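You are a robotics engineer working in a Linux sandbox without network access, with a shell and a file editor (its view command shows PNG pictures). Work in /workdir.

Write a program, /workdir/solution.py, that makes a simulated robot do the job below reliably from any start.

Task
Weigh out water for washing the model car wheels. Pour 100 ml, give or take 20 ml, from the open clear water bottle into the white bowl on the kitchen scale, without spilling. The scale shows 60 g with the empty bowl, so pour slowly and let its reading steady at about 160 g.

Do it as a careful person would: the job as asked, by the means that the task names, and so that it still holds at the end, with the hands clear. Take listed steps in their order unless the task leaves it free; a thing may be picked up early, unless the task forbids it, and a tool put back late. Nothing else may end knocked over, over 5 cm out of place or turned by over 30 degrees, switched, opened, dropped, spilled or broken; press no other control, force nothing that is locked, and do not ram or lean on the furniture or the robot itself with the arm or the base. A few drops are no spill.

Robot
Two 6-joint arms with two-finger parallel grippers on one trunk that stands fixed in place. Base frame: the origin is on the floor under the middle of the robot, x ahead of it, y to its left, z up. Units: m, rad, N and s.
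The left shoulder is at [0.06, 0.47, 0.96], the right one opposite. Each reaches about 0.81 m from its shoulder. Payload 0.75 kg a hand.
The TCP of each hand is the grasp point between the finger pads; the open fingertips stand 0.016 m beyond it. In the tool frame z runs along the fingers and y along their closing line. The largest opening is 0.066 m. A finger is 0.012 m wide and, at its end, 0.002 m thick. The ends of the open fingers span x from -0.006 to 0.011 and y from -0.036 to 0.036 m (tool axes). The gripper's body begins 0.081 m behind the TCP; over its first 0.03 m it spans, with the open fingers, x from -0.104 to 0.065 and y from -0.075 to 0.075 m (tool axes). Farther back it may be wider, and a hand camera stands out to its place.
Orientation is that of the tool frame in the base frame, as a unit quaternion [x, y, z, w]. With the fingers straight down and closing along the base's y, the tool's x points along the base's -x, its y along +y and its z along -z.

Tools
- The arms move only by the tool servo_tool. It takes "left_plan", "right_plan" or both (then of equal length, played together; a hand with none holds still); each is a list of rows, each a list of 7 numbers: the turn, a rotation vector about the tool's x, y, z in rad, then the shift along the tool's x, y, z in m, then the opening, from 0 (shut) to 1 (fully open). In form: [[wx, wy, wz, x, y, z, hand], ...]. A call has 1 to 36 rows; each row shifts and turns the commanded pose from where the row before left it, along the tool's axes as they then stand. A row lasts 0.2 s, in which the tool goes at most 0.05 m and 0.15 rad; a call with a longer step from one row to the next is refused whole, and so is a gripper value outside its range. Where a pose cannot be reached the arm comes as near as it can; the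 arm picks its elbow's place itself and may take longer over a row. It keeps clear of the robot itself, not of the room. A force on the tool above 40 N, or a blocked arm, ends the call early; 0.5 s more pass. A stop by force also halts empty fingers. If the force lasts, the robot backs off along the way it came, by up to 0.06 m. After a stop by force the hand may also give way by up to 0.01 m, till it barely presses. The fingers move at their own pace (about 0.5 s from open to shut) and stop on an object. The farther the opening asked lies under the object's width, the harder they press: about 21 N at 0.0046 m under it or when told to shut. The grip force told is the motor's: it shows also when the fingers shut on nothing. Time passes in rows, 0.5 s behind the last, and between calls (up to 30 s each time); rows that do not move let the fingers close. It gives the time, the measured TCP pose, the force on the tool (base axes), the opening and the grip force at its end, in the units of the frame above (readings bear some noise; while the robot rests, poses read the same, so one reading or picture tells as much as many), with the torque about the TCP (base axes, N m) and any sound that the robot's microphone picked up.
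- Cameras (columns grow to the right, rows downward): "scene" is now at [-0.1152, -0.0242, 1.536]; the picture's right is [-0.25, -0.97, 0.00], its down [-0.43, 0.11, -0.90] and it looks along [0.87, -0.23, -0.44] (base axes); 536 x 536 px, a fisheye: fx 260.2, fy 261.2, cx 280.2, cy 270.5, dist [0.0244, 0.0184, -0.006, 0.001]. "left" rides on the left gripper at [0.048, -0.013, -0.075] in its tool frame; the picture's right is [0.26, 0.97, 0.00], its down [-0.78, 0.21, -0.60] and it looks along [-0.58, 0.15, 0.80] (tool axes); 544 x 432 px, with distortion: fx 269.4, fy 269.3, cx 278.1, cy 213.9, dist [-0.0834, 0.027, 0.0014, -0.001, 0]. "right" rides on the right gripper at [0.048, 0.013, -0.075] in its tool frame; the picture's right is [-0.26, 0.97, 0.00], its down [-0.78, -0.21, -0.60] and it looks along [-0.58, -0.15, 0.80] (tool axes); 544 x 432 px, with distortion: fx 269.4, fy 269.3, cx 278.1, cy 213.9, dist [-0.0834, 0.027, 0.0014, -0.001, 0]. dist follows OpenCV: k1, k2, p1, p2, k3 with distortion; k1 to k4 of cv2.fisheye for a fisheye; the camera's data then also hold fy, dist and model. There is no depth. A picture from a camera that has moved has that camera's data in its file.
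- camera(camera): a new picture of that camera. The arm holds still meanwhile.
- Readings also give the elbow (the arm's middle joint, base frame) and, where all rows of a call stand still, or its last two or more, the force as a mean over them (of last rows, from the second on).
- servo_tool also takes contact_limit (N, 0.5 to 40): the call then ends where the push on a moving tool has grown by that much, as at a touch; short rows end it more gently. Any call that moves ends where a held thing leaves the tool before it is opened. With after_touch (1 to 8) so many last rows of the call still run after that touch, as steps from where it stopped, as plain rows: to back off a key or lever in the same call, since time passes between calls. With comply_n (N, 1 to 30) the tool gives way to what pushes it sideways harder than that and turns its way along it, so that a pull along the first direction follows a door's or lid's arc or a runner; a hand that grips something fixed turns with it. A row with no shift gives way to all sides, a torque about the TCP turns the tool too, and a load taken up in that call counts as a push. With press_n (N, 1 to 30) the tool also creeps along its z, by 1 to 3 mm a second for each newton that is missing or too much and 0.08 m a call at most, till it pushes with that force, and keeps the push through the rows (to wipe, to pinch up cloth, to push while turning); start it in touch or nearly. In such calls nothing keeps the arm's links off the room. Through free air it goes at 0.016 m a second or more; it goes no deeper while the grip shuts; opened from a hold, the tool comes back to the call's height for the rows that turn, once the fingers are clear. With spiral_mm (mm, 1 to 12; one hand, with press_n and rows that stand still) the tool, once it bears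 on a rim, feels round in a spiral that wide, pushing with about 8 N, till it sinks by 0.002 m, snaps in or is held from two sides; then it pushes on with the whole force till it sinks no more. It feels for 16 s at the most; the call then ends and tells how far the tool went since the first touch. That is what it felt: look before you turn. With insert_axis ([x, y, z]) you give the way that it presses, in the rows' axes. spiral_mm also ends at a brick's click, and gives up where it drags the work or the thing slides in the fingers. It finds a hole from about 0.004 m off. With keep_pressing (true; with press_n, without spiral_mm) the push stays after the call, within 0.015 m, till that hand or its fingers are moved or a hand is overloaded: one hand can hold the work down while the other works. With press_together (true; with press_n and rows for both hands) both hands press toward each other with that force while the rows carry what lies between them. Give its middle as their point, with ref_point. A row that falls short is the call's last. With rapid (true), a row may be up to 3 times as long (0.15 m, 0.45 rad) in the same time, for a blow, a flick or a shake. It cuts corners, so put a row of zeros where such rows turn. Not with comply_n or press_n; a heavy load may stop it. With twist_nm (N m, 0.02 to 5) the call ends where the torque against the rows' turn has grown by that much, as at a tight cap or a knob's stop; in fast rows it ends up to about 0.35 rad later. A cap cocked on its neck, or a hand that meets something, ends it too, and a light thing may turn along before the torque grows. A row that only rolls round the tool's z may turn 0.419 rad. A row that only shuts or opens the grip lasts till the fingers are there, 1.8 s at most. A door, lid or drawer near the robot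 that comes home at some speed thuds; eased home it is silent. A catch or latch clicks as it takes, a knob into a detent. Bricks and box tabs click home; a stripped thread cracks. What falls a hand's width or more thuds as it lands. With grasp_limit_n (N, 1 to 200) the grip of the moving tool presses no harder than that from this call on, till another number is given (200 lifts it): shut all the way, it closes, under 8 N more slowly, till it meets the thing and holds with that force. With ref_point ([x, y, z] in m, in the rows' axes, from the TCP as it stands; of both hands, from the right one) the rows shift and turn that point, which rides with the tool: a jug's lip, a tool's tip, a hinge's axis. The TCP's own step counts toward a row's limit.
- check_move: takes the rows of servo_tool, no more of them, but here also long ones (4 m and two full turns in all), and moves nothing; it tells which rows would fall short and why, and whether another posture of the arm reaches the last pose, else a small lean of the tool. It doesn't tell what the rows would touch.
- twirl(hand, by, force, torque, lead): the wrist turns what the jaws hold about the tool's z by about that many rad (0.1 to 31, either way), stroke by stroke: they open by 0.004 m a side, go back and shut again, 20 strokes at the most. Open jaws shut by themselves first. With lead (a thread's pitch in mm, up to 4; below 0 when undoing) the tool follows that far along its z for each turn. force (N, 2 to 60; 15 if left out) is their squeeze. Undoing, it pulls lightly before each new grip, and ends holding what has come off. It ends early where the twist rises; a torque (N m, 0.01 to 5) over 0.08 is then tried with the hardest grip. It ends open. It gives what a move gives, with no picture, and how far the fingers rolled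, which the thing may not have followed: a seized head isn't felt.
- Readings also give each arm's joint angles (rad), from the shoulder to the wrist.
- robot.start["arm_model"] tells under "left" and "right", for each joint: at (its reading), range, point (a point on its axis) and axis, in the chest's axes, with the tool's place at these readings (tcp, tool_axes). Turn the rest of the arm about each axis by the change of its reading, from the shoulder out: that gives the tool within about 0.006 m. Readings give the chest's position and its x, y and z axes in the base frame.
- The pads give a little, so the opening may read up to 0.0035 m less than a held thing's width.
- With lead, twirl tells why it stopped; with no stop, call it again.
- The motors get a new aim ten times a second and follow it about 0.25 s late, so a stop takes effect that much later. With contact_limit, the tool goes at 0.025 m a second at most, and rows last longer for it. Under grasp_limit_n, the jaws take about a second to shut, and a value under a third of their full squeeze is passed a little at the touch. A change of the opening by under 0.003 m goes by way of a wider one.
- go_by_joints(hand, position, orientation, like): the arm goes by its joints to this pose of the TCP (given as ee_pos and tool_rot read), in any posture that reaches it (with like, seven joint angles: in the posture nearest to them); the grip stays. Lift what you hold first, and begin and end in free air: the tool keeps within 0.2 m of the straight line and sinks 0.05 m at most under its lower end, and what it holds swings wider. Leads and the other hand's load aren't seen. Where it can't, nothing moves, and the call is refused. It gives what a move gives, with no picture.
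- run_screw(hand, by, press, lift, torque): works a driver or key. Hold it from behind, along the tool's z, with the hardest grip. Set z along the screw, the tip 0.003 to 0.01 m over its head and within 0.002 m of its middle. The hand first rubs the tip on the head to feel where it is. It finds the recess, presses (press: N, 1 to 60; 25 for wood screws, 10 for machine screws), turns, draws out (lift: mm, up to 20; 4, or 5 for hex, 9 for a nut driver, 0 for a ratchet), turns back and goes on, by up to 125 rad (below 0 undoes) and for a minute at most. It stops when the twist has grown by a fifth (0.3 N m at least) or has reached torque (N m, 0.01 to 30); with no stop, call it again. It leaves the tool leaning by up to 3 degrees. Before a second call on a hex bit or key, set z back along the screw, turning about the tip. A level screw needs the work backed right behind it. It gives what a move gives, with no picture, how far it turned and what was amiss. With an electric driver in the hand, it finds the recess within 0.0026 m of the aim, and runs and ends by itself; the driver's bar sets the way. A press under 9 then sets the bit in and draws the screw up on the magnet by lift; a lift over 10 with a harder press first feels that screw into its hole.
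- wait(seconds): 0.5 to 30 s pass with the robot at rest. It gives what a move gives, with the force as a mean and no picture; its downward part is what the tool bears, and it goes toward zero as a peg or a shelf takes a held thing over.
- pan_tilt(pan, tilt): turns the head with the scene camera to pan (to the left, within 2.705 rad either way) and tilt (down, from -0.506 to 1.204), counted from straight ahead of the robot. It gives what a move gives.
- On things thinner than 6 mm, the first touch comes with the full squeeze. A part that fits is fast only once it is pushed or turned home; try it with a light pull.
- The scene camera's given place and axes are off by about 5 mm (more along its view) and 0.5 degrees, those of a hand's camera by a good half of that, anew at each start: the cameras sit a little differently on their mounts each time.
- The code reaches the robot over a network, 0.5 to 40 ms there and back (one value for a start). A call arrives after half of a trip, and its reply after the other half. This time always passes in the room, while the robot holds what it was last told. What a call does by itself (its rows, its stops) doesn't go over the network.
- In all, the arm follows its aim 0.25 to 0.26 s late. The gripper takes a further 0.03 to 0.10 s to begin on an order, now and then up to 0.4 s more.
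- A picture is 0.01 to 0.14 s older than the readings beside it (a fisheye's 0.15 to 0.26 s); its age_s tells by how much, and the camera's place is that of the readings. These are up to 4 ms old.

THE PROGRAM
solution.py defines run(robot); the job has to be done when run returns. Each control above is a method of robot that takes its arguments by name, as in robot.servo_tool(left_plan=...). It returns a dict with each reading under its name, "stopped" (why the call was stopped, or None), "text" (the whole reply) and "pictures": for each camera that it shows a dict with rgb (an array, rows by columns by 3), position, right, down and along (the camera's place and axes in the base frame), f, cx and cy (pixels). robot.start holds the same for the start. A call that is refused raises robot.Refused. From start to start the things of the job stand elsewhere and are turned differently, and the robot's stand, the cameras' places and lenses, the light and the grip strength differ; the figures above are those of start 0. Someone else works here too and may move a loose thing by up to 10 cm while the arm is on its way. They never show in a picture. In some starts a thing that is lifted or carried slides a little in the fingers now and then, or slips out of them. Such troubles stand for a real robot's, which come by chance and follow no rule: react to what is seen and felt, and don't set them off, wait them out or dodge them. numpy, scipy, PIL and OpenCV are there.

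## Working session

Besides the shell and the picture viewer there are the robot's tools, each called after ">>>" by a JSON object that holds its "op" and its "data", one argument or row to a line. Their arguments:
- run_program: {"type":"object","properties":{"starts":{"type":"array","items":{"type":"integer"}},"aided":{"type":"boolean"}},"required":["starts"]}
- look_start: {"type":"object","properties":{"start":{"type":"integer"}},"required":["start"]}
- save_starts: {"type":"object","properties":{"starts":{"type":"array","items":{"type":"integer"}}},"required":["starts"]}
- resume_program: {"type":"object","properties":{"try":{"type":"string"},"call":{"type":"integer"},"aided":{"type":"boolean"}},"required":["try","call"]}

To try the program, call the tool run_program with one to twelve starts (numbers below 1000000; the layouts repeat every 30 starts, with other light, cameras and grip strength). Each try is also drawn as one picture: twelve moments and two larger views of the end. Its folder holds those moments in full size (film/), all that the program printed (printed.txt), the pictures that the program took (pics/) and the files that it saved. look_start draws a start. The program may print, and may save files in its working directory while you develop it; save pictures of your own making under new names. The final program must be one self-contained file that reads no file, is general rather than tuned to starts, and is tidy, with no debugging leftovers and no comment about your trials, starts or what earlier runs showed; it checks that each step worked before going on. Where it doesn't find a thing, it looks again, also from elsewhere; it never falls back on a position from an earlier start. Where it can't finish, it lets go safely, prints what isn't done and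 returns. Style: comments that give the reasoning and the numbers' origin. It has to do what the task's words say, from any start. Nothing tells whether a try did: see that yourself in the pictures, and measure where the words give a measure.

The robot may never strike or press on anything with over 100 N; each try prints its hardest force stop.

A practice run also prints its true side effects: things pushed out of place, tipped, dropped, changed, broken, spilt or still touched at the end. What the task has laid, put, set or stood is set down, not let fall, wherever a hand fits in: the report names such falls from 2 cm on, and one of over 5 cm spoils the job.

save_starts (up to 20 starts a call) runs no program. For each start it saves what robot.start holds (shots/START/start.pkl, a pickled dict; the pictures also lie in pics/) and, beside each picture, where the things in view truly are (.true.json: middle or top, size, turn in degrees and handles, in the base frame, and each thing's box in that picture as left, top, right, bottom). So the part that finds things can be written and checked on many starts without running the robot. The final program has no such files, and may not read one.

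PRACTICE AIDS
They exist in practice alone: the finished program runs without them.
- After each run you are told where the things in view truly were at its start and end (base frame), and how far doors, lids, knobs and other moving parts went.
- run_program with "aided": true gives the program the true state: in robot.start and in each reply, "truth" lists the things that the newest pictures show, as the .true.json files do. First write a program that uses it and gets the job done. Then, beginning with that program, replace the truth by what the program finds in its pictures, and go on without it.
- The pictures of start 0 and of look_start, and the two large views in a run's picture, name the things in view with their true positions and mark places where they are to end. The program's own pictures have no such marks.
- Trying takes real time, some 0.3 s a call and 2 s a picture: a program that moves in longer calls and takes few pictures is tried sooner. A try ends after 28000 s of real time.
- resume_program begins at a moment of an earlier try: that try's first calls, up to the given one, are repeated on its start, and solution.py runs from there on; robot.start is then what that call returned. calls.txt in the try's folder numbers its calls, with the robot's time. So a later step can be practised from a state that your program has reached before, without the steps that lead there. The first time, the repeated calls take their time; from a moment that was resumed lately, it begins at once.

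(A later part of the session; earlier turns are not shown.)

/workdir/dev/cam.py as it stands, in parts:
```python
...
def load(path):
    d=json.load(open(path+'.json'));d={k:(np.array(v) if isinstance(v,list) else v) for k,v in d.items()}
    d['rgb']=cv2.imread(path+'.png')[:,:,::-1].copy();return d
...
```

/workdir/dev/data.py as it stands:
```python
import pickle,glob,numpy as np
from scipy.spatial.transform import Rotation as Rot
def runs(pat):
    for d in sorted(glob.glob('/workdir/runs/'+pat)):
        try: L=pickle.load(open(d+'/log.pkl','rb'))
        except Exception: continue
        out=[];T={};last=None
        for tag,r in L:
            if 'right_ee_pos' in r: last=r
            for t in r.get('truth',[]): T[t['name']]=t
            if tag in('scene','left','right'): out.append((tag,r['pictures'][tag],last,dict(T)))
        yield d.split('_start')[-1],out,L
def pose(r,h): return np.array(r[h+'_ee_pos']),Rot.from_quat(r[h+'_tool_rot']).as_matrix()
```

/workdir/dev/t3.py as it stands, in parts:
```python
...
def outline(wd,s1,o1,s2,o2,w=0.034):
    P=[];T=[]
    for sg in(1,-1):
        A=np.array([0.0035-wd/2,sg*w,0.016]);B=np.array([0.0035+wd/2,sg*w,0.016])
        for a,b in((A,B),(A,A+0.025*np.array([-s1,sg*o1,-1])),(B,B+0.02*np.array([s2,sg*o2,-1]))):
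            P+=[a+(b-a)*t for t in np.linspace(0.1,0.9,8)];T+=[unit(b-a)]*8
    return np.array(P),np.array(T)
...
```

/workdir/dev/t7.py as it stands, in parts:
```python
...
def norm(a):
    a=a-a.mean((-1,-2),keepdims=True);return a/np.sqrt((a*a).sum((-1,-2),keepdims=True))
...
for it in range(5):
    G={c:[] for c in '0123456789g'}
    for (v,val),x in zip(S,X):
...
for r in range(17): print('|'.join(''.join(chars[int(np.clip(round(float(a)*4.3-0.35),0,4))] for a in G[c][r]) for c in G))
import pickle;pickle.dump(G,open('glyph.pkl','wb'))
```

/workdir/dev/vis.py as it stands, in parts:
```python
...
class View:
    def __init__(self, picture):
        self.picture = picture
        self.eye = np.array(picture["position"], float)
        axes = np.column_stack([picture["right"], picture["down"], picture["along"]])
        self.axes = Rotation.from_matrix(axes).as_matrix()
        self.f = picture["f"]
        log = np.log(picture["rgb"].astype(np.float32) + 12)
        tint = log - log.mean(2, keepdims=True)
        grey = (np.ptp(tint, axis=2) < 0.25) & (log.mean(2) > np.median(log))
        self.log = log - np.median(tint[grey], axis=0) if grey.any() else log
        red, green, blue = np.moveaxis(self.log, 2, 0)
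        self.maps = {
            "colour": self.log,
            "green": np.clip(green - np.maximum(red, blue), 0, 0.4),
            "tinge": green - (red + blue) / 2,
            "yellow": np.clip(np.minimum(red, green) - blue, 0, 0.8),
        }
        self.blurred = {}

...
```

```bash
cd /workdir/dev; cat > main.py <<'E'
"""Pour 100 ml from the water bottle into the bowl on the kitchen scale.

The head camera finds the bowl and the bottle. The right hand takes the bottle
from the side, steered by its own camera, holds it beside the bowl and pours by
rolling the wrist. The left hand's camera checks that the mouth is over the bowl
and reads the scale. Then the bottle goes back to where it stood.

Lengths are in m and angles in rad, in the robot's base frame unless told.
"""
import cv2
import numpy as np
from scipy.spatial.transform import Rotation

# Sizes of the things, measured in hand-camera pictures.
TABLE_Z = 0.800
BODY_R, BOTTLE_H, MOUTH_R = 0.032, 0.213, 0.012
LABEL_LOW, LABEL_HIGH = 0.0618, 0.1115  # its green edges, over the bottle's foot
RING_R, RING_H = 0.0152, 0.197  # the yellow ring under the mouth
RIM_R, RIM_Z = 0.069, 0.879  # the bowl as it stands on the scale
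DISPLAY_Z, DISPLAY_SIZE = 0.818, np.array([0.062, 0.024])

# The hand reaches 0.065 below its TCP, so a grip 0.1 over the foot clears the
# scale (0.021 high) and still lies on the straight part of the bottle.
GRIP_H = 0.100
HELD_OPENING = 0.056  # the body reads 0.059 in the pads; less is shoulder or air

POUR_GRAMS, POUR_TOLERANCE = 100, 20

UP = np.array([0.0, 0.0, 1.0])
RIGHT_SHOULDER = np.array([0.06, -0.47, 0.96])
CAMERA_IN_RIGHT_TOOL = np.array([0.048, 0.013, -0.075])
WORKPLACE = np.array([0.6, -0.05])  # middle of what both arms can reach

# The display's digits and its "g", averaged from pictures. Darker marks are more ink.
GLYPH_ART = """
@GLYPHS@
"""
GLYPH_CELL = {2: 0.00125, 3: 0.00116}  # three digits are shown a little smaller


class Trouble(Exception):
    """A step has not worked and the job cannot go on."""


class BottleLoose(Exception):
    """The bottle is no longer held well and has to be taken anew."""


# ------------------------------------------------------------------ geometry

def unit(v):
    return v / np.linalg.norm(v, axis=-1, keepdims=True)


def turn(rotvec):
    return Rotation.from_rotvec(rotvec).as_matrix()


def turn_onto(a, b):
    """The smallest rotation that takes direction a to direction b."""
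    return Rotation.align_vectors([b], [a])[0].as_matrix()


def angle_between(a, b):
    return np.arctan2(np.linalg.norm(np.cross(a, b)), a @ b)


def facing(heading, pitch=0.0):
    """Tool axes with the fingers along a heading, dipped by pitch, the camera below."""
    level = np.array([[0.0, 0.0, 1.0], [0.0, 1.0, 0.0], [-1.0, 0.0, 0.0]])
    return turn([0, 0, heading]) @ turn([0, pitch, 0]) @ level


def heading_from_shoulder(point):
    return np.arctan2(point[1] - RIGHT_SHOULDER[1], point[0] - RIGHT_SHOULDER[0])


# ------------------------------------------------------------- model fitting

class View:
    """A picture with its camera model and the colour maps that the fits use."""

    def __init__(self, picture):
        self.picture = picture
        self.eye = np.array(picture["position"], float)
        axes = np.column_stack([picture["right"], picture["down"], picture["along"]])
        self.axes = Rotation.from_matrix(axes).as_matrix()
        # In logarithms, brightness and colour cast are mere offsets. The cast is
        # taken from the bright, nearly grey pixels; adding 12 calms the dark grain.
        log = np.log(picture["rgb"].astype(np.float32) + 12)
        self.exposure = np.median(log)
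        tint = log - log.mean(2, keepdims=True)
        grey = (np.ptp(tint, axis=2) < 0.25) & (log.mean(2) > self.exposure)
        if grey.any():
            log -= np.median(tint[grey], axis=0)
        red, green, blue = np.moveaxis(log, 2, 0)
        self.maps = {
            "colour": log,
            "light": np.exp(green),
            "green": np.clip(green - np.maximum(red, blue), 0, 0.4),
            "pale green": np.clip(green - (red + blue) / 2, -0.02, 0.12),
            "yellow": np.clip(np.minimum(red, green) - blue, 0, 0.8),
        }
        self.blurred = {}

    def pixel_size(self, point):
        return np.linalg.norm(point - self.eye) / self.picture["f"]

    def project(self, points):
        p, k = self.picture, self.picture["dist"]
        x, y, z = np.moveaxis((points - self.eye) @ self.axes, -1, 0)
        if p["model"] == "fisheye":
            r = np.hypot(x, y) + 1e-9
            t = np.arctan2(r, z)
            s = t * np.polyval([k[3], k[2], k[1], k[0], 1], t * t) / r
            u, v = x * s, y * s
        else:
            x, y = x / np.maximum(z, 1e-3), y / np.maximum(z, 1e-3)
            r2 = x * x + y * y
            s = np.polyval([k[4], k[1], k[0], 1], r2)
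            u = x * s + 2 * k[2] * x * y + k[3] * (r2 + 2 * x * x)
            v = y * s + 2 * k[3] * x * y + k[2] * (r2 + 2 * y * y)
        return np.stack([p["f"] * u + p["cx"], p["fy"] * v + p["cy"]], -1)

    def read(self, name, pixels, blur):
        """A map's values at pixels (tries x points x 2); NaN outside the picture."""
        if (name, blur) not in self.blurred:
            self.blurred[name, blur] = cv2.GaussianBlur(self.maps[name], (0, 0), blur)
        where = np.clip(pixels, -10, 1e4).astype(np.float32)
        return cv2.remap(self.blurred[name, blur], where, None, cv2.INTER_LINEAR,
                         borderMode=cv2.BORDER_CONSTANT, borderValue=(np.nan,) * 4)

    def at(self, name, points, blur):
        return self.read(name, self.project(points), blur)

    def step(self, name, points, along, reach):
        """Right side minus left side, `reach` px off an edge that runs `along`."""
        on = self.project(points)
        run = unit(self.project(points + 1e-3 * along) - on + 1e-9)
        right = reach * run[..., ::-1] * [-1, 1]
        return np.nan_to_num(self.read(name, on + right, reach / 2)
                             - self.read(name, on - right, reach / 2))

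    def edge(self, points, along, reach):
        return np.linalg.norm(self.step("colour", points, along, reach), axis=-1)


def soft(contrast, half):
    """Mean of contrasts that level off, so one glint cannot outvote a whole outline."""
    contrast = np.nan_to_num(contrast)
    return (contrast / (np.abs(contrast) + half)).mean(-1)


def grid(*ranges):
    return np.stack(np.meshgrid(*ranges, indexing="ij"), -1).reshape(-1, len(ranges))


def span(half, step):
    return np.arange(-half, half + step / 2, step)


def peaks(score, tries, apart, count):
    """The best-scoring tries whose places (first two or three numbers) lie apart."""
    scores = np.concatenate([score(tries[i:i + 2000]) for i in range(0, len(tries), 2000)])
    chosen = []
    while len(chosen) < count and np.isfinite(scores.max()):
        chosen.append(tries[np.argmax(scores)])
        scores[np.linalg.norm(tries[:, :3] - chosen[-1][:3], axis=1) < apart] = -np.inf
    return chosen


def climb(score, centre, spread, rounds=8, count=200):
    """Cross-entropy search for a nearby maximum. Gives the parameters and their score."""
    rng = np.random.default_rng(0)
    best, cov = np.array(centre, float), np.diag(np.square(spread))
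    for _ in range(rounds):
        tries = rng.multivariate_normal(centre, cov, count)
        tries[0] = best
        scores = score(tries)
        elite = tries[np.argsort(-scores)[:count // 10]]
        best, centre, cov = elite[0], elite.mean(0), 0.8 * np.cov(elite.T) + 0.2 * cov
    return best, scores.max()


def ranked(fits):
    return sorted(fits, key=lambda fit: -fit[1])


def at_height(places, z):
    return np.concatenate([places[..., :2], np.full(places.shape[:-1] + (1,), z)], -1)


# ---------------------------------------------------------------- perception

def camera_place_in_tool(view):
    """The right camera's true place, from the open fingertips in a tool-frame view.

    The mount is some mm off, more than the room between the bottle and the fingers.
    The outline is each tip's end and the two edges that run back from it.
    """
    points, along = [], []
    for side in (1, -1):
        a, b = np.array([-0.0019, 0.034 * side, 0.016]), np.array([0.0089, 0.034 * side, 0.016])
        for start, run in ((a, b - a), (a, np.array([-0.0076, 0.0019 * side, -0.025])),
                           (b, np.array([0.0014, 0.017 * side, -0.02]))):
            points += [start + t * run for t in np.linspace(0.1, 0.9, 8)]
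            along += [unit(run)] * 8

    def score(reach):
        return lambda shift: soft(view.edge(points - shift[:, None], np.array(along), reach), 0.6)

    steps = span(0.009, 0.001)
    fits = [climb(score(1.2), shift, [0.0007] * 3)
            for shift in peaks(score(3.0), grid(steps, steps, steps), 0.003, 3)]
    shift, quality = ranked(fits)[0]
    return view.eye + shift if quality > 0.45 else None


def bottle_cues(view, middle, axis, reach):
    """How well the label's top, its bottom, its flanks and the yellow ring show.

    `middle` is the point of the axis at grip height; both hold one row per try.
    """
    middle, axis = middle[:, None], axis[:, None]
    to_eye = view.eye - middle
    to_eye = to_eye - axis * (to_eye * axis).sum(-1, keepdims=True)
    front = unit(to_eye)
    side = np.cross(axis, front)
    graze = np.arccos(np.minimum(BODY_R / np.linalg.norm(to_eye, axis=-1, keepdims=True), 0.9))

    def radial(angle):
        return np.cos(angle) * front + np.sin(angle) * side

    def on(height, radius, angle):
        return middle + (height - GRIP_H) * axis + radius * radial(angle)

    arc = graze * np.linspace(-0.8, 0.8, 17)[:, None]
    top = view.step("green", on(LABEL_HIGH, BODY_R, arc), radial(arc + np.pi / 2), reach)
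    low = view.step("green", on(LABEL_LOW, BODY_R, arc), radial(arc - np.pi / 2), reach)
    heights = np.tile(np.linspace(LABEL_LOW + 0.002, LABEL_HIGH - 0.001, 14), 2)[:, None]
    flanks = view.edge(on(heights, BODY_R, graze * np.repeat([-1, 1], 14)[:, None]), axis, reach)
    arc = np.linspace(-1.7, 1.7, 13)[:, None]
    ring = (view.at("yellow", on(RING_H, RING_R, arc), reach / 2)
            - view.at("yellow", on(RING_H + 0.004, RING_R + 0.008, arc), reach / 2))
    return np.stack([soft(top, 0.1), soft(low, 0.15), soft(flanks, 0.3), soft(ring, 0.3)], -1)


def spot_bottle(view):
    """Where an upright bottle may stand, as seen from afar; the likeliest place first."""
    def score(places):
        cues = bottle_cues(view, at_height(places, TABLE_Z + GRIP_H), np.tile(UP, (len(places), 1)), 1.0)
        # A product, since plain edges are everywhere but green under yellow is not.
        return np.prod(np.clip(cues[:, 1:] + [0.03, 0, 0.03], 0, 1), axis=1)

    steps = span(0.32, 0.004)
    fits = [climb(score, place, [0.003] * 2, 5, 100)
            for place in peaks(score, grid(steps, steps) + WORKPLACE, 0.03, 4)]
    # The bottle scores over 0.012 even with its blank side to the camera, clutter half that.
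    return [at_height(place, TABLE_Z + GRIP_H) for place, quality in ranked(fits) if quality > 0.007]


def fit_bottle(view, middle, axis, slack):
    """The bottle's (middle, axis) in a close view, within `slack` of a guess, or None."""
    frame = turn_onto(UP, axis)

    def axes(x):
        return unit(np.column_stack([x[:, 3:], np.ones(len(x))]) @ frame.T)

    def score(reach):
        return lambda x: bottle_cues(view, x[:, :3], axes(x), reach).sum(1)

    pixel = view.pixel_size(middle)
    steps = span(slack, 0.005)
    tries = grid(steps, steps, steps, [0], [0]) + [*middle, 0, 0]
    spread = np.array([0.005] * 3 + [0.06] * 2)
    fits = []
    for x in peaks(score(0.004 / pixel), tries, 0.012, 5):
        x = climb(score(0.003 / pixel), x, spread, 6)[0]
        fits.append(climb(score(3.0), x, 0.35 * spread, 6))
    x = climb(score(1.5), ranked(fits)[0][0], 0.12 * spread, 10)[0][None]
    # A true fit gives 0.25 to 0.6 on each cue; a false one leaves one of them near 0.
    if bottle_cues(view, x[:, :3], axes(x), 1.5).min() < 0.12:
        return None
    return x[0, :3], axes(x)[0]


def bowl_score(view, centres, reach):
    """An edge all round the rim, and white inside it."""
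    angle = np.linspace(0, 2 * np.pi, 48, endpoint=False)
    radial = np.column_stack([np.cos(angle), np.sin(angle), 0 * angle])
    rim = view.edge(centres[:, None] + RIM_R * radial, np.cross(UP, radial), reach)
    inner = centres[:, None] + RIM_R * radial * np.tile([0.88, 0.5, 0.88, 0.2], 12)[:, None]
    colour = np.nan_to_num(view.at("colour", inner, reach / 2))
    warmth = colour[..., 0] - colour[..., 2]  # wood is over 0.3, blue paint under -0.5
    white = (np.clip((colour.mean(-1) - view.exposure + 0.6) / 0.5, 0, 1)
             * np.clip((0.2 - warmth) / 0.15, 0, 1) * np.clip((0.5 + warmth) / 0.2, 0, 1))
    return soft(rim, 0.3) * white.mean(1) ** 2


def spot_bowl(view):
    """The middle of the bowl's rim as seen from afar, or None."""
    def score(places):
        return bowl_score(view, at_height(places, RIM_Z), 1.0)

    steps = span(0.3, 0.005)
    fits = [climb(score, place, [0.003] * 2, 5, 100)
            for place in peaks(score, grid(steps, steps) + WORKPLACE, 0.02, 4)]
    place, quality = ranked(fits)[0]
    # The bowl scores about 0.55, the scale's round corner 0.33.
    return at_height(place, RIM_Z) if quality > 0.4 else None


def fit_bowl(view, guess):
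    """The middle of the rim in a close view, its distance taken from its size, or None."""
    def score(reach):
        return lambda centres: bowl_score(view, centres, reach)

    steps = span(0.12, 0.008)
    fits = []
    for centre in peaks(score(5.0), grid(steps, steps, span(0.032, 0.008)) + guess, 0.02, 5):
        centre = climb(score(3.0), centre, [0.006] * 3, 6)[0]
        fits.append(climb(score(1.5), centre, [0.002] * 3, 6))
    centre, quality = ranked(fits)[0]
    return centre if quality > 0.25 else None


def fit_ring(view, guess, axis):
    """The middle of the yellow ring, seen from the side of the mouth, or None."""
    angle = np.linspace(0, 2 * np.pi, 32, endpoint=False)
    radial = np.column_stack([np.cos(angle), np.sin(angle), 0 * angle]) @ turn_onto(UP, axis).T

    def score(blur):
        def of(centres):
            inner, ring, outer = (view.at("yellow", centres[:, None] + (RING_R + d) * radial, blur)
                                  for d in (-0.005, 0, 0.005))
            return soft(ring - (inner + outer) / 2, 0.15)
        return of

    steps = span(0.045, 0.003)
    fits = [climb(score(0.7), centre, [0.003] * 3)
            for centre in peaks(score(1.5), grid(steps, steps, steps) + guess, 0.015, 4)]
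    centre, quality = ranked(fits)[0]
    return (centre, quality) if quality > 0.2 else None


def load_glyphs():
    rows = [line.split("|")[1:-1] for line in GLYPH_ART.strip().splitlines()]
    return {name: np.array([[" .:o#".index(mark) for mark in row[i]] for row in rows], np.float32)
            for i, name in enumerate("0123456789g")}


GLYPHS = load_glyphs()


def display_points(x, uv):
    """Points on the display. x: rows of place (2), heading, stretch (2) and shear.

    Stretch and shear take up the error in the hand camera's pose.
    """
    cos, sin = np.cos(x[:, 2, None]), np.sin(x[:, 2, None])
    v = uv[:, 1] * (1 + x[:, 4, None])
    u = uv[:, 0] * (1 + x[:, 3, None]) + v * x[:, 5, None]
    return at_height(np.stack([x[:, 0, None] + cos * u - sin * v,
                               x[:, 1, None] + sin * u + cos * v], -1), DISPLAY_Z)


def read_display(view, x):
    """The number shown, and the worst match (correlation) among its signs."""
    fine, play = 2, 4  # samples per glyph cell; samples by which a sign may be off
    readings = []
    for digits, cell in GLYPH_CELL.items():
        # The text is centred: digits 10 cells wide, a space of 5, a "g" of 11.
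        rows, columns = 17 * fine + 2 * play, (10 * digits + 16) * fine + 2 * play
        vu = grid((rows - 1) / 2 - np.arange(rows), np.arange(columns) - (columns - 1) / 2)
        light = view.at("light", display_points(x[None], vu[:, ::-1] * cell / fine), 0.3)
        ink = -np.nan_to_num(light).reshape(rows, columns)
        text, worst = "", 1.0
        for left, names in [(10 * i, "0123456789") for i in range(digits)] + [(10 * digits + 5, "g")]:
            matches = []
            for name in names:
                glyph = cv2.resize(GLYPHS[name], None, fx=fine, fy=fine)
                window = ink[:, left * fine:left * fine + glyph.shape[1] + 2 * play]
                matches.append((cv2.matchTemplate(window, glyph, cv2.TM_CCOEFF_NORMED).max(), name))
            match, name = max(matches)
            text, worst = text + name, min(worst, match)
        readings.append((worst, int(text[:-1])))
    match, grams = max(readings)
    return grams, match


def find_display(view, bowl):
    """A pale green rectangle near the bowl in which a weight can be read, or None."""
    t = np.linspace(-0.85, 0.85, 8)
    border = np.array([p for k in (-1, 1) for s in t for p in ((s, k), (k, s))])
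    outward = np.trunc(border)

    def score(margin):
        def of(x):
            inner, outer = (view.at("pale green", display_points(x, border * DISPLAY_SIZE / 2 + d * outward), 0.8)
                            for d in (-margin, margin))
            return soft(inner - outer, 0.08)
        return of

    # The text's top points towards the bowl, give or take 20 degrees.
    steps = span(0.16, 0.005)
    tries = grid(steps, steps, span(0.35, 0.175), [0], [0], [0])
    tries = tries[np.hypot(tries[:, 0], tries[:, 1]) > 0.05]
    tries[:, 2] += np.arctan2(tries[:, 1], tries[:, 0]) + np.pi / 2
    tries[:, :2] += bowl[:2]
    spread = np.array([0.003, 0.003, 0.08, 0.06, 0.06, 0.05])
    fits = []
    for x in peaks(score(0.004), tries, 0.03, 10):
        x = climb(score(0.003), x, spread, 6)[0]
        x = climb(score(0.0015), x, 0.4 * spread, 6)[0]
        fits.append((x, read_display(view, x)[1]))
    x, match = ranked(fits)[0]
    return x if match > 0.7 else None
E
python3 - <<'E'
import pickle,numpy as np
G=pickle.load(open('glyph.pkl','rb'));chars=' .:o#'
open('glyphs.txt','w').write('\n'.join('|'+'|'.join(''.join(chars[int(np.clip(round(float(a)*4.3-0.35),0,4))] for a in G[c][r]) for c in G)+'|' for r in range(17)))
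s=open('main.py').read().replace('@GLYPHS@',open('glyphs.txt').read());open('main.py','w').write(s)
E
cat > t8.py <<'E'
from main import *
from data import *
import time
np.set_printoptions(precision=1,suppress=True,linewidth=200)
def toolview(p,r):
    v=View(p);t,R=pose(r,'right');v.axes=R.T@v.axes;v.eye=CAMERA_IN_RIGHT_TOOL.copy();return v
for n,P,L in runs('007_*'):
    t0=time.time();st=L[0][1];eye=camera_place_in_tool(toolview(st['pictures']['right'],st));t1=time.time()
    out=[n,(eye-CAMERA_IN_RIGHT_TOOL)*1000]
    for tag,p,r,T in [p for p in P if p[0]=='right'][:3]:
        v=toolview(p,r);v.eye=eye;t,R=pose(r,'right');B=np.array(T['water bottle']['centre']);B[2]=0.9
        f=fit_bottle(v,R.T@(B-t),R.T@UP,0.06 if len(out)==2 else 0.035)
        out.append(None if f is None else (f[0]-R.T@(B-t))*1000)
    t2=time.time()
    tag,p,r,T=[p for p in P if p[0]=='left'][1];v=View(p);W=at_height(np.array(T['wash bowl']['centre']),RIM_Z)
    c=fit_bowl(v,W);x=find_display(v,c);t3=time.time()
    print(*out,'bowl',(c-W)*1000,bowl_score(v,c[None],1.5)*100,read_display(v,x),np.array([t1-t0,t2-t1,t3-t2,time.time()-t3]))
n,P,L=next(runs('006_*'));Ls=[p for p in P if p[0]=='left'];v=View(Ls[0][1]);c=fit_bowl(v,np.array([0.619,0.082,RIM_Z]));x=find_display(v,c)
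print([(g,round(float(m),2)) for g,m in (read_display(View(p[1]),x) for p in Ls[-28:])])
for tag,p,r,T in Ls[-40:-3:4]:
    v=View(p);t,R=pose(r,'right');b=np.array(T['water bottle']['centre']);ring=b-R[:,0]*(RING_H-0.1065);W=at_height(np.array(T['wash bowl']['centre']),RIM_Z)
    c=fit_bowl(v,W);f=fit_ring(v,ring+c-W,-R[:,0]);print((c-W)*1000,f and ((f[0]-c-(ring-W))*1000,f[1]))
E
python3 t8.py
```

```text
120 [ 2.5 -2.  -4.6] [ 4.5  4.6 -3.3] [ 3.   3.8 -1.2] [ 2.4  3.6 -0.4] bowl [  4.5 -12.3   6.4] [66.4] (60, np.float32(0.936535)) [0.1 1.4 0.7 0. ]
121 [-0.6  0.2 -0.3] [-23.2  18.5 -18.4] [-19.7  15.7 -15.3] [-17.1  14.5 -13.2] bowl [-0.1  4.8 -1.8] [69.6] (60, np.float32(0.9354339)) [0.2 1.6 0.7 0. ]
122 [-0.3  2.5 -1.7] [  3.  -16.9  -4.9] [  1.5 -14.5  -3.3] [  1.3 -13.   -2.6] bowl [-0.6 -3.8  9.9] [65.4] (60, np.float32(0.94120824)) [0.2 1.5 0.6 0. ]
123 [-2.3 -0.8 -0.5] [-4.6 -0.9 -4.7] [-4.2 -0.8 -5.3] [-4.1 -0.2 -4.4] bowl [ 2.9 -7.  -1.1] [68.7] (60, np.float32(0.94312596)) [0.1 1.4 0.8 0. ]
124 [-0.2  0.1 -1.4] [-14.6   2.7 -11.8] [-12.3   3.3 -10.2] [-11.    3.8  -8.8] bowl [ 0.3 -2.1  3.6] [64.8] (60, np.float32(0.94318724)) [0.2 1.4 0.7 0. ]Traceback (most recent call last):
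  File "/workdir/dev/t8.py", line 17, in <module>
    print(*out,'bowl',(c-W)*1000,bowl_score(v,c[None],1.5)*100,read_display(v,x),np.array([t1-t0,t2-t1,t3-t2,time.time()-t3]))
                                                               ~~~~~~~~~~~~^^^^^
  File "/workdir/dev/main.py", line 391, in read_display
    light = view.at("light", display_points(x[None], vu[:, ::-1] * cell / fine), 0.3)
                                            ~^^^^^^
TypeError: 'NoneType' object is not subscriptable
```

```bash
cd /workdir; ls; ls dev; wc -l dev/main.py; cat dev/main.py
```

```text
dev
pics
runs
shots
solution.py
start0
tab.py
cam.py
data.py
glyph.pkl
glyphs.txt
kin.py
main.py
mont.py
t1.py
t2.py
t3.py
t4.py
t5.py
t6.py
t7.py
t8.py
vis.py
433 dev/main.py
"""Pour 100 ml from the water bottle into the bowl on the kitchen scale.

The head camera finds the bowl and the bottle. The right hand takes the bottle
from the side, steered by its own camera, holds it beside the bowl and pours by
rolling the wrist. The left hand's camera checks that the mouth is over the bowl
and reads the scale. Then the bottle goes back to where it stood.

Lengths are in m and angles in rad, in the robot's base frame unless told.
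"""
import cv2
import numpy as np
from scipy.spatial.transform import Rotation

# Sizes of the things, measured in hand-camera pictures.
TABLE_Z = 0.800
BODY_R, BOTTLE_H, MOUTH_R = 0.032, 0.213, 0.012
LABEL_LOW, LABEL_HIGH = 0.0618, 0.1115  # its green edges, over the bottle's foot
RING_R, RING_H = 0.0152, 0.197  # the yellow ring under the mouth
RIM_R, RIM_Z = 0.069, 0.879  # the bowl as it stands on the scale
DISPLAY_Z, DISPLAY_SIZE = 0.818, np.array([0.062, 0.024])

# The hand reaches 0.065 below its TCP, so a grip 0.1 over the foot clears the
# scale (0.021 high) and still lies on the straight part of the bottle.
GRIP_H = 0.100
HELD_OPENING = 0.056  # the body reads 0.059 in the pads; less is shoulder or air

POUR_GRAMS, POUR_TOLERANCE = 100, 20

UP = np.array([0.0, 0.0, 1.0])
RIGHT_SHOULDER = np.array([0.06, -0.47, 0.96])
CAMERA_IN_RIGHT_TOOL = np.array([0.048, 0.013, -0.075])
WORKPLACE = np.array([0.6, -0.05])  # middle of what both arms can reach

# The display's digits and its "g", averaged from pictures. Darker marks are more ink.
GLYPH_ART = """
|..:o##o:. |  .:oo:.  | .:oooo:. | .oo##o:..|    .:oo:.|.:o#oo#o:.|  :o##oo. |:o######o:| .:o###o:.| .:o##o:. |           |
|.:#####o:.| .o###o.  |.:o#####:.|.o######o:|   .:###:.|:o###ooo:.| :o#####:.|:o#######:|.:###o##o:|.o######:.|           |
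|:o#o::o#o.|.:oo##o.  |:ooo.:o#o:|:o#o::o#o:|  .:o###:.|:o#o..    |.o#o..:o:.|.....:o#o:|.o#o..o#o:|:o#o.:o#o.|   ....... |
|:##:..:#o.|.:::o#:.  |.::. .:#o:|:::  .o#o.|  .o###o:.|:oo:.     |.oo:      |     :o#:.|:o#:  :#o:|:oo.  :oo:| .o##oooo: |
|:##:  :oo:|   .oo:   |     .o#o.|    .:o#:.| .:ooooo: |:o#ooo::. |:oo::::.  |    .o#o. |.ooo::o#o.|:#o.  :#o:|.o##ooo##o.|
|:#o:  :#o:|   .o#:   |    .o##: |   :o##o. | :o:.:#o: |:o######:.|:######o:.|    :#o:  | :o####o. |:oo:.:o#o:|.o#o..:o#o.|
|:#o.  :#o:|   .o#:   |   .o#o:. |  .:o##o. |.:o..:#o: |::o::oo#o:|:##o:o##o.|   .o#:.  | :o#o##o: |:o##oo###:|:##:  .oo:.|
|o#o.  :#o.|   .oo:   |  .o#o:   |   .::o#o.|:oo..:#o:.| ..  .:#o:|:#o.  :#o:|  .:#o.   |:oo:..o#o.|.:ooooo#o:|:##:  .oo: |
|:#o.  :oo.|   :o#:   | :o#o.    | ..  .o#o.|o##oo###o:|      :oo:|:oo.  :#o:|  .o#:.   |o#o.  :oo:|  ....o#o.|:##:  .oo: |
|:oo:..o#:.|   :o#:   |.o#o:     |:oo. .o#o.|ooooo###o.|:::. .:#o:|:oo: .:#o.|  :##:    |o#o.  :#o.|..:...oo: |:##o..:o#: |
|.o#ooo#o. | .:o##o:..|:##o::::. |o##o::##o.|... .:oo. |:o#o:oo#:.|.ooo::oo: | .:#o.    |:##o::o#:.|:ooo:o#o. |.o##ooo##: |
| :o###o:  |.oo####o:.|o####o#o:.|.:o##ooo. |     :o:. |.:o##oo:. | :o###o:  | .:oo.    |.:o###o:. |.:o##oo.  | :o##oo#o: |
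|  .:::.   |.:::::::. |.:::::::. |  .:::.   |     ...  |  .:::.   |  .:::.   |  ...     | ..:::.   | ..::..   |  ....:oo: |
|          |          |          |          |          |          |          |          |          |          | .::..:oo. |
|          |          |          |          |          |          |          |          |          |          |.:o#oooo:  |
|          |          |          |          |          |          |          |          |          |          | .:ooo:.   |
|          |          |          |          |          |          |          |          |          |          |           |
"""
GLYPH_CELL = {2: 0.00125, 3: 0.00116}  # three digits are shown a little smaller


class Trouble(Exception):
    """A step has not worked and the job cannot go on."""


class BottleLoose(Exception):
    """The bottle is no longer held well and has to be taken anew."""


# ------------------------------------------------------------------ geometry

def unit(v):
    return v / np.linalg.norm(v, axis=-1, keepdims=True)


def turn(rotvec):
    return Rotation.from_rotvec(rotvec).as_matrix()


def turn_onto(a, b):
    """The smallest rotation that takes direction a to direction b."""
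    return Rotation.align_vectors([b], [a])[0].as_matrix()


def angle_between(a, b):
    return np.arctan2(np.linalg.norm(np.cross(a, b)), a @ b)


def facing(heading, pitch=0.0):
    """Tool axes with the fingers along a heading, dipped by pitch, the camera below."""
    level = np.array([[0.0, 0.0, 1.0], [0.0, 1.0, 0.0], [-1.0, 0.0, 0.0]])
    return turn([0, 0, heading]) @ turn([0, pitch, 0]) @ level


def heading_from_shoulder(point):
    return np.arctan2(point[1] - RIGHT_SHOULDER[1], point[0] - RIGHT_SHOULDER[0])


# ------------------------------------------------------------- model fitting

class View:
    """A picture with its camera model and the colour maps that the fits use."""

    def __init__(self, picture):
        self.picture = picture
        self.eye = np.array(picture["position"], float)
        axes = np.column_stack([picture["right"], picture["down"], picture["along"]])
        self.axes = Rotation.from_matrix(axes).as_matrix()
        # In logarithms, brightness and colour cast are mere offsets. The cast is
        # taken from the bright, nearly grey pixels; adding 12 calms the dark grain.
        log = np.log(picture["rgb"].astype(np.float32) + 12)
        self.exposure = np.median(log)
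        tint = log - log.mean(2, keepdims=True)
        grey = (np.ptp(tint, axis=2) < 0.25) & (log.mean(2) > self.exposure)
        if grey.any():
            log -= np.median(tint[grey], axis=0)
        red, green, blue = np.moveaxis(log, 2, 0)
        self.maps = {
            "colour": log,
            "light": np.exp(green),
            "green": np.clip(green - np.maximum(red, blue), 0, 0.4),
            "pale green": np.clip(green - (red + blue) / 2, -0.02, 0.12),
            "yellow": np.clip(np.minimum(red, green) - blue, 0, 0.8),
        }
        self.blurred = {}

    def pixel_size(self, point):
        return np.linalg.norm(point - self.eye) / self.picture["f"]

    def project(self, points):
        p, k = self.picture, self.picture["dist"]
        x, y, z = np.moveaxis((points - self.eye) @ self.axes, -1, 0)
        if p["model"] == "fisheye":
            r = np.hypot(x, y) + 1e-9
            t = np.arctan2(r, z)
            s = t * np.polyval([k[3], k[2], k[1], k[0], 1], t * t) / r
            u, v = x * s, y * s
        else:
            x, y = x / np.maximum(z, 1e-3), y / np.maximum(z, 1e-3)
            r2 = x * x + y * y
            s = np.polyval([k[4], k[1], k[0], 1], r2)
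            u = x * s + 2 * k[2] * x * y + k[3] * (r2 + 2 * x * x)
            v = y * s + 2 * k[3] * x * y + k[2] * (r2 + 2 * y * y)
        return np.stack([p["f"] * u + p["cx"], p["fy"] * v + p["cy"]], -1)

    def read(self, name, pixels, blur):
        """A map's values at pixels (tries x points x 2); NaN outside the picture."""
        if (name, blur) not in self.blurred:
            self.blurred[name, blur] = cv2.GaussianBlur(self.maps[name], (0, 0), blur)
        where = np.clip(pixels, -10, 1e4).astype(np.float32)
        return cv2.remap(self.blurred[name, blur], where, None, cv2.INTER_LINEAR,
                         borderMode=cv2.BORDER_CONSTANT, borderValue=(np.nan,) * 4)

    def at(self, name, points, blur):
        return self.read(name, self.project(points), blur)

    def step(self, name, points, along, reach):
        """Right side minus left side, `reach` px off an edge that runs `along`."""
        on = self.project(points)
        run = unit(self.project(points + 1e-3 * along) - on + 1e-9)
        right = reach * run[..., ::-1] * [-1, 1]
        return np.nan_to_num(self.read(name, on + right, reach / 2)
                             - self.read(name, on - right, reach / 2))

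    def edge(self, points, along, reach):
        return np.linalg.norm(self.step("colour", points, along, reach), axis=-1)


def soft(contrast, half):
    """Mean of contrasts that level off, so one glint cannot outvote a whole outline."""
    contrast = np.nan_to_num(contrast)
    return (contrast / (np.abs(contrast) + half)).mean(-1)


def grid(*ranges):
    return np.stack(np.meshgrid(*ranges, indexing="ij"), -1).reshape(-1, len(ranges))


def span(half, step):
    return np.arange(-half, half + step / 2, step)


def peaks(score, tries, apart, count):
    """The best-scoring tries whose places (first two or three numbers) lie apart."""
    scores = np.concatenate([score(tries[i:i + 2000]) for i in range(0, len(tries), 2000)])
    chosen = []
    while len(chosen) < count and np.isfinite(scores.max()):
        chosen.append(tries[np.argmax(scores)])
        scores[np.linalg.norm(tries[:, :3] - chosen[-1][:3], axis=1) < apart] = -np.inf
    return chosen


def climb(score, centre, spread, rounds=8, count=200):
    """Cross-entropy search for a nearby maximum. Gives the parameters and their score."""
    rng = np.random.default_rng(0)
    best, cov = np.array(centre, float), np.diag(np.square(spread))
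    for _ in range(rounds):
        tries = rng.multivariate_normal(centre, cov, count)
        tries[0] = best
        scores = score(tries)
        elite = tries[np.argsort(-scores)[:count // 10]]
        best, centre, cov = elite[0], elite.mean(0), 0.8 * np.cov(elite.T) + 0.2 * cov
    return best, scores.max()


def ranked(fits):
    return sorted(fits, key=lambda fit: -fit[1])


def at_height(places, z):
    return np.concatenate([places[..., :2], np.full(places.shape[:-1] + (1,), z)], -1)


# ---------------------------------------------------------------- perception

def camera_place_in_tool(view):
    """The right camera's true place, from the open fingertips in a tool-frame view.

    The mount is some mm off, more than the room between the bottle and the fingers.
    The outline is each tip's end and the two edges that run back from it.
    """
    points, along = [], []
    for side in (1, -1):
        a, b = np.array([-0.0019, 0.034 * side, 0.016]), np.array([0.0089, 0.034 * side, 0.016])
        for start, run in ((a, b - a), (a, np.array([-0.0076, 0.0019 * side, -0.025])),
                           (b, np.array([0.0014, 0.017 * side, -0.02]))):
            points += [start + t * run for t in np.linspace(0.1, 0.9, 8)]
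            along += [unit(run)] * 8

    def score(reach):
        return lambda shift: soft(view.edge(points - shift[:, None], np.array(along), reach), 0.6)

    steps = span(0.009, 0.001)
    fits = [climb(score(1.2), shift, [0.0007] * 3)
            for shift in peaks(score(3.0), grid(steps, steps, steps), 0.003, 3)]
    shift, quality = ranked(fits)[0]
    return view.eye + shift if quality > 0.45 else None


def bottle_cues(view, middle, axis, reach):
    """How well the label's top, its bottom, its flanks and the yellow ring show.

    `middle` is the point of the axis at grip height; both hold one row per try.
    """
    middle, axis = middle[:, None], axis[:, None]
    to_eye = view.eye - middle
    to_eye = to_eye - axis * (to_eye * axis).sum(-1, keepdims=True)
    front = unit(to_eye)
    side = np.cross(axis, front)
    graze = np.arccos(np.minimum(BODY_R / np.linalg.norm(to_eye, axis=-1, keepdims=True), 0.9))

    def radial(angle):
        return np.cos(angle) * front + np.sin(angle) * side

    def on(height, radius, angle):
        return middle + (height - GRIP_H) * axis + radius * radial(angle)

    arc = graze * np.linspace(-0.8, 0.8, 17)[:, None]
    top = view.step("green", on(LABEL_HIGH, BODY_R, arc), radial(arc + np.pi / 2), reach)
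    low = view.step("green", on(LABEL_LOW, BODY_R, arc), radial(arc - np.pi / 2), reach)
    heights = np.tile(np.linspace(LABEL_LOW + 0.002, LABEL_HIGH - 0.001, 14), 2)[:, None]
    flanks = view.edge(on(heights, BODY_R, graze * np.repeat([-1, 1], 14)[:, None]), axis, reach)
    arc = np.linspace(-1.7, 1.7, 13)[:, None]
    ring = (view.at("yellow", on(RING_H, RING_R, arc), reach / 2)
            - view.at("yellow", on(RING_H + 0.004, RING_R + 0.008, arc), reach / 2))
    return np.stack([soft(top, 0.1), soft(low, 0.15), soft(flanks, 0.3), soft(ring, 0.3)], -1)


def spot_bottle(view):
    """Where an upright bottle may stand, as seen from afar; the likeliest place first."""
    def score(places):
        cues = bottle_cues(view, at_height(places, TABLE_Z + GRIP_H), np.tile(UP, (len(places), 1)), 1.0)
        # A product, since plain edges are everywhere but green under yellow is not.
        return np.prod(np.clip(cues[:, 1:] + [0.03, 0, 0.03], 0, 1), axis=1)

    steps = span(0.32, 0.004)
    fits = [climb(score, place, [0.003] * 2, 5, 100)
            for place in peaks(score, grid(steps, steps) + WORKPLACE, 0.03, 4)]
    # The bottle scores over 0.012 even with its blank side to the camera, clutter half that.
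    return [at_height(place, TABLE_Z + GRIP_H) for place, quality in ranked(fits) if quality > 0.007]


def fit_bottle(view, middle, axis, slack):
    """The bottle's (middle, axis) in a close view, within `slack` of a guess, or None."""
    frame = turn_onto(UP, axis)

    def axes(x):
        return unit(np.column_stack([x[:, 3:], np.ones(len(x))]) @ frame.T)

    def score(reach):
        return lambda x: bottle_cues(view, x[:, :3], axes(x), reach).sum(1)

    pixel = view.pixel_size(middle)
    steps = span(slack, 0.005)
    tries = grid(steps, steps, steps, [0], [0]) + [*middle, 0, 0]
    spread = np.array([0.005] * 3 + [0.06] * 2)
    fits = []
    for x in peaks(score(0.004 / pixel), tries, 0.012, 5):
        x = climb(score(0.003 / pixel), x, spread, 6)[0]
        fits.append(climb(score(3.0), x, 0.35 * spread, 6))
    x = climb(score(1.5), ranked(fits)[0][0], 0.12 * spread, 10)[0][None]
    # A true fit gives 0.25 to 0.6 on each cue; a false one leaves one of them near 0.
    if bottle_cues(view, x[:, :3], axes(x), 1.5).min() < 0.12:
        return None
    return x[0, :3], axes(x)[0]


def bowl_score(view, centres, reach):
    """An edge all round the rim, and white inside it."""
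    angle = np.linspace(0, 2 * np.pi, 48, endpoint=False)
    radial = np.column_stack([np.cos(angle), np.sin(angle), 0 * angle])
    rim = view.edge(centres[:, None] + RIM_R * radial, np.cross(UP, radial), reach)
    inner = centres[:, None] + RIM_R * radial * np.tile([0.88, 0.5, 0.88, 0.2], 12)[:, None]
    colour = np.nan_to_num(view.at("colour", inner, reach / 2))
    warmth = colour[..., 0] - colour[..., 2]  # wood is over 0.3, blue paint under -0.5
    white = (np.clip((colour.mean(-1) - view.exposure + 0.6) / 0.5, 0, 1)
             * np.clip((0.2 - warmth) / 0.15, 0, 1) * np.clip((0.5 + warmth) / 0.2, 0, 1))
    return soft(rim, 0.3) * white.mean(1) ** 2


def spot_bowl(view):
    """The middle of the bowl's rim as seen from afar, or None."""
    def score(places):
        return bowl_score(view, at_height(places, RIM_Z), 1.0)

    steps = span(0.3, 0.005)
    fits = [climb(score, place, [0.003] * 2, 5, 100)
            for place in peaks(score, grid(steps, steps) + WORKPLACE, 0.02, 4)]
    place, quality = ranked(fits)[0]
    # The bowl scores about 0.55, the scale's round corner 0.33.
    return at_height(place, RIM_Z) if quality > 0.4 else None


def fit_bowl(view, guess):
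    """The middle of the rim in a close view, its distance taken from its size, or None."""
    def score(reach):
        return lambda centres: bowl_score(view, centres, reach)

    steps = span(0.12, 0.008)
    fits = []
    for centre in peaks(score(5.0), grid(steps, steps, span(0.032, 0.008)) + guess, 0.02, 5):
        centre = climb(score(3.0), centre, [0.006] * 3, 6)[0]
        fits.append(climb(score(1.5), centre, [0.002] * 3, 6))
    centre, quality = ranked(fits)[0]
    return centre if quality > 0.25 else None


def fit_ring(view, guess, axis):
    """The middle of the yellow ring, seen from the side of the mouth, or None."""
    angle = np.linspace(0, 2 * np.pi, 32, endpoint=False)
    radial = np.column_stack([np.cos(angle), np.sin(angle), 0 * angle]) @ turn_onto(UP, axis).T

    def score(blur):
        def of(centres):
            inner, ring, outer = (view.at("yellow", centres[:, None] + (RING_R + d) * radial, blur)
                                  for d in (-0.005, 0, 0.005))
            return soft(ring - (inner + outer) / 2, 0.15)
        return of

    steps = span(0.045, 0.003)
    fits = [climb(score(0.7), centre, [0.003] * 3)
            for centre in peaks(score(1.5), grid(steps, steps, steps) + guess, 0.015, 4)]
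    centre, quality = ranked(fits)[0]
    return (centre, quality) if quality > 0.2 else None


def load_glyphs():
    rows = [line.split("|")[1:-1] for line in GLYPH_ART.strip().splitlines()]
    return {name: np.array([[" .:o#".index(mark) for mark in row[i]] for row in rows], np.float32)
            for i, name in enumerate("0123456789g")}


GLYPHS = load_glyphs()


def display_points(x, uv):
    """Points on the display. x: rows of place (2), heading, stretch (2) and shear.

    Stretch and shear take up the error in the hand camera's pose.
    """
    cos, sin = np.cos(x[:, 2, None]), np.sin(x[:, 2, None])
    v = uv[:, 1] * (1 + x[:, 4, None])
    u = uv[:, 0] * (1 + x[:, 3, None]) + v * x[:, 5, None]
    return at_height(np.stack([x[:, 0, None] + cos * u - sin * v,
                               x[:, 1, None] + sin * u + cos * v], -1), DISPLAY_Z)


def read_display(view, x):
    """The number shown, and the worst match (correlation) among its signs."""
    fine, play = 2, 4  # samples per glyph cell; samples by which a sign may be off
    readings = []
    for digits, cell in GLYPH_CELL.items():
        # The text is centred: digits 10 cells wide, a space of 5, a "g" of 11.
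        rows, columns = 17 * fine + 2 * play, (10 * digits + 16) * fine + 2 * play
        vu = grid((rows - 1) / 2 - np.arange(rows), np.arange(columns) - (columns - 1) / 2)
        light = view.at("light", display_points(x[None], vu[:, ::-1] * cell / fine), 0.3)
        ink = -np.nan_to_num(light).reshape(rows, columns)
        text, worst = "", 1.0
        for left, names in [(10 * i, "0123456789") for i in range(digits)] + [(10 * digits + 5, "g")]:
            matches = []
            for name in names:
                glyph = cv2.resize(GLYPHS[name], None, fx=fine, fy=fine)
                window = ink[:, left * fine:left * fine + glyph.shape[1] + 2 * play]
                matches.append((cv2.matchTemplate(window, glyph, cv2.TM_CCOEFF_NORMED).max(), name))
            match, name = max(matches)
            text, worst = text + name, min(worst, match)
        readings.append((worst, int(text[:-1])))
    match, grams = max(readings)
    return grams, match


def find_display(view, bowl):
    """A pale green rectangle near the bowl in which a weight can be read, or None."""
    t = np.linspace(-0.85, 0.85, 8)
    border = np.array([p for k in (-1, 1) for s in t for p in ((s, k), (k, s))])
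    outward = np.trunc(border)

    def score(margin):
        def of(x):
            inner, outer = (view.at("pale green", display_points(x, border * DISPLAY_SIZE / 2 + d * outward), 0.8)
                            for d in (-margin, margin))
            return soft(inner - outer, 0.08)
        return of

    # The text's top points towards the bowl, give or take 20 degrees.
    steps = span(0.16, 0.005)
    tries = grid(steps, steps, span(0.35, 0.175), [0], [0], [0])
    tries = tries[np.hypot(tries[:, 0], tries[:, 1]) > 0.05]
    tries[:, 2] += np.arctan2(tries[:, 1], tries[:, 0]) + np.pi / 2
    tries[:, :2] += bowl[:2]
    spread = np.array([0.003, 0.003, 0.08, 0.06, 0.06, 0.05])
    fits = []
    for x in peaks(score(0.004), tries, 0.03, 10):
        x = climb(score(0.003), x, spread, 6)[0]
        x = climb(score(0.0015), x, 0.4 * spread, 6)[0]
        fits.append((x, read_display(view, x)[1]))
    x, match = ranked(fits)[0]
    return x if match > 0.7 else None
```

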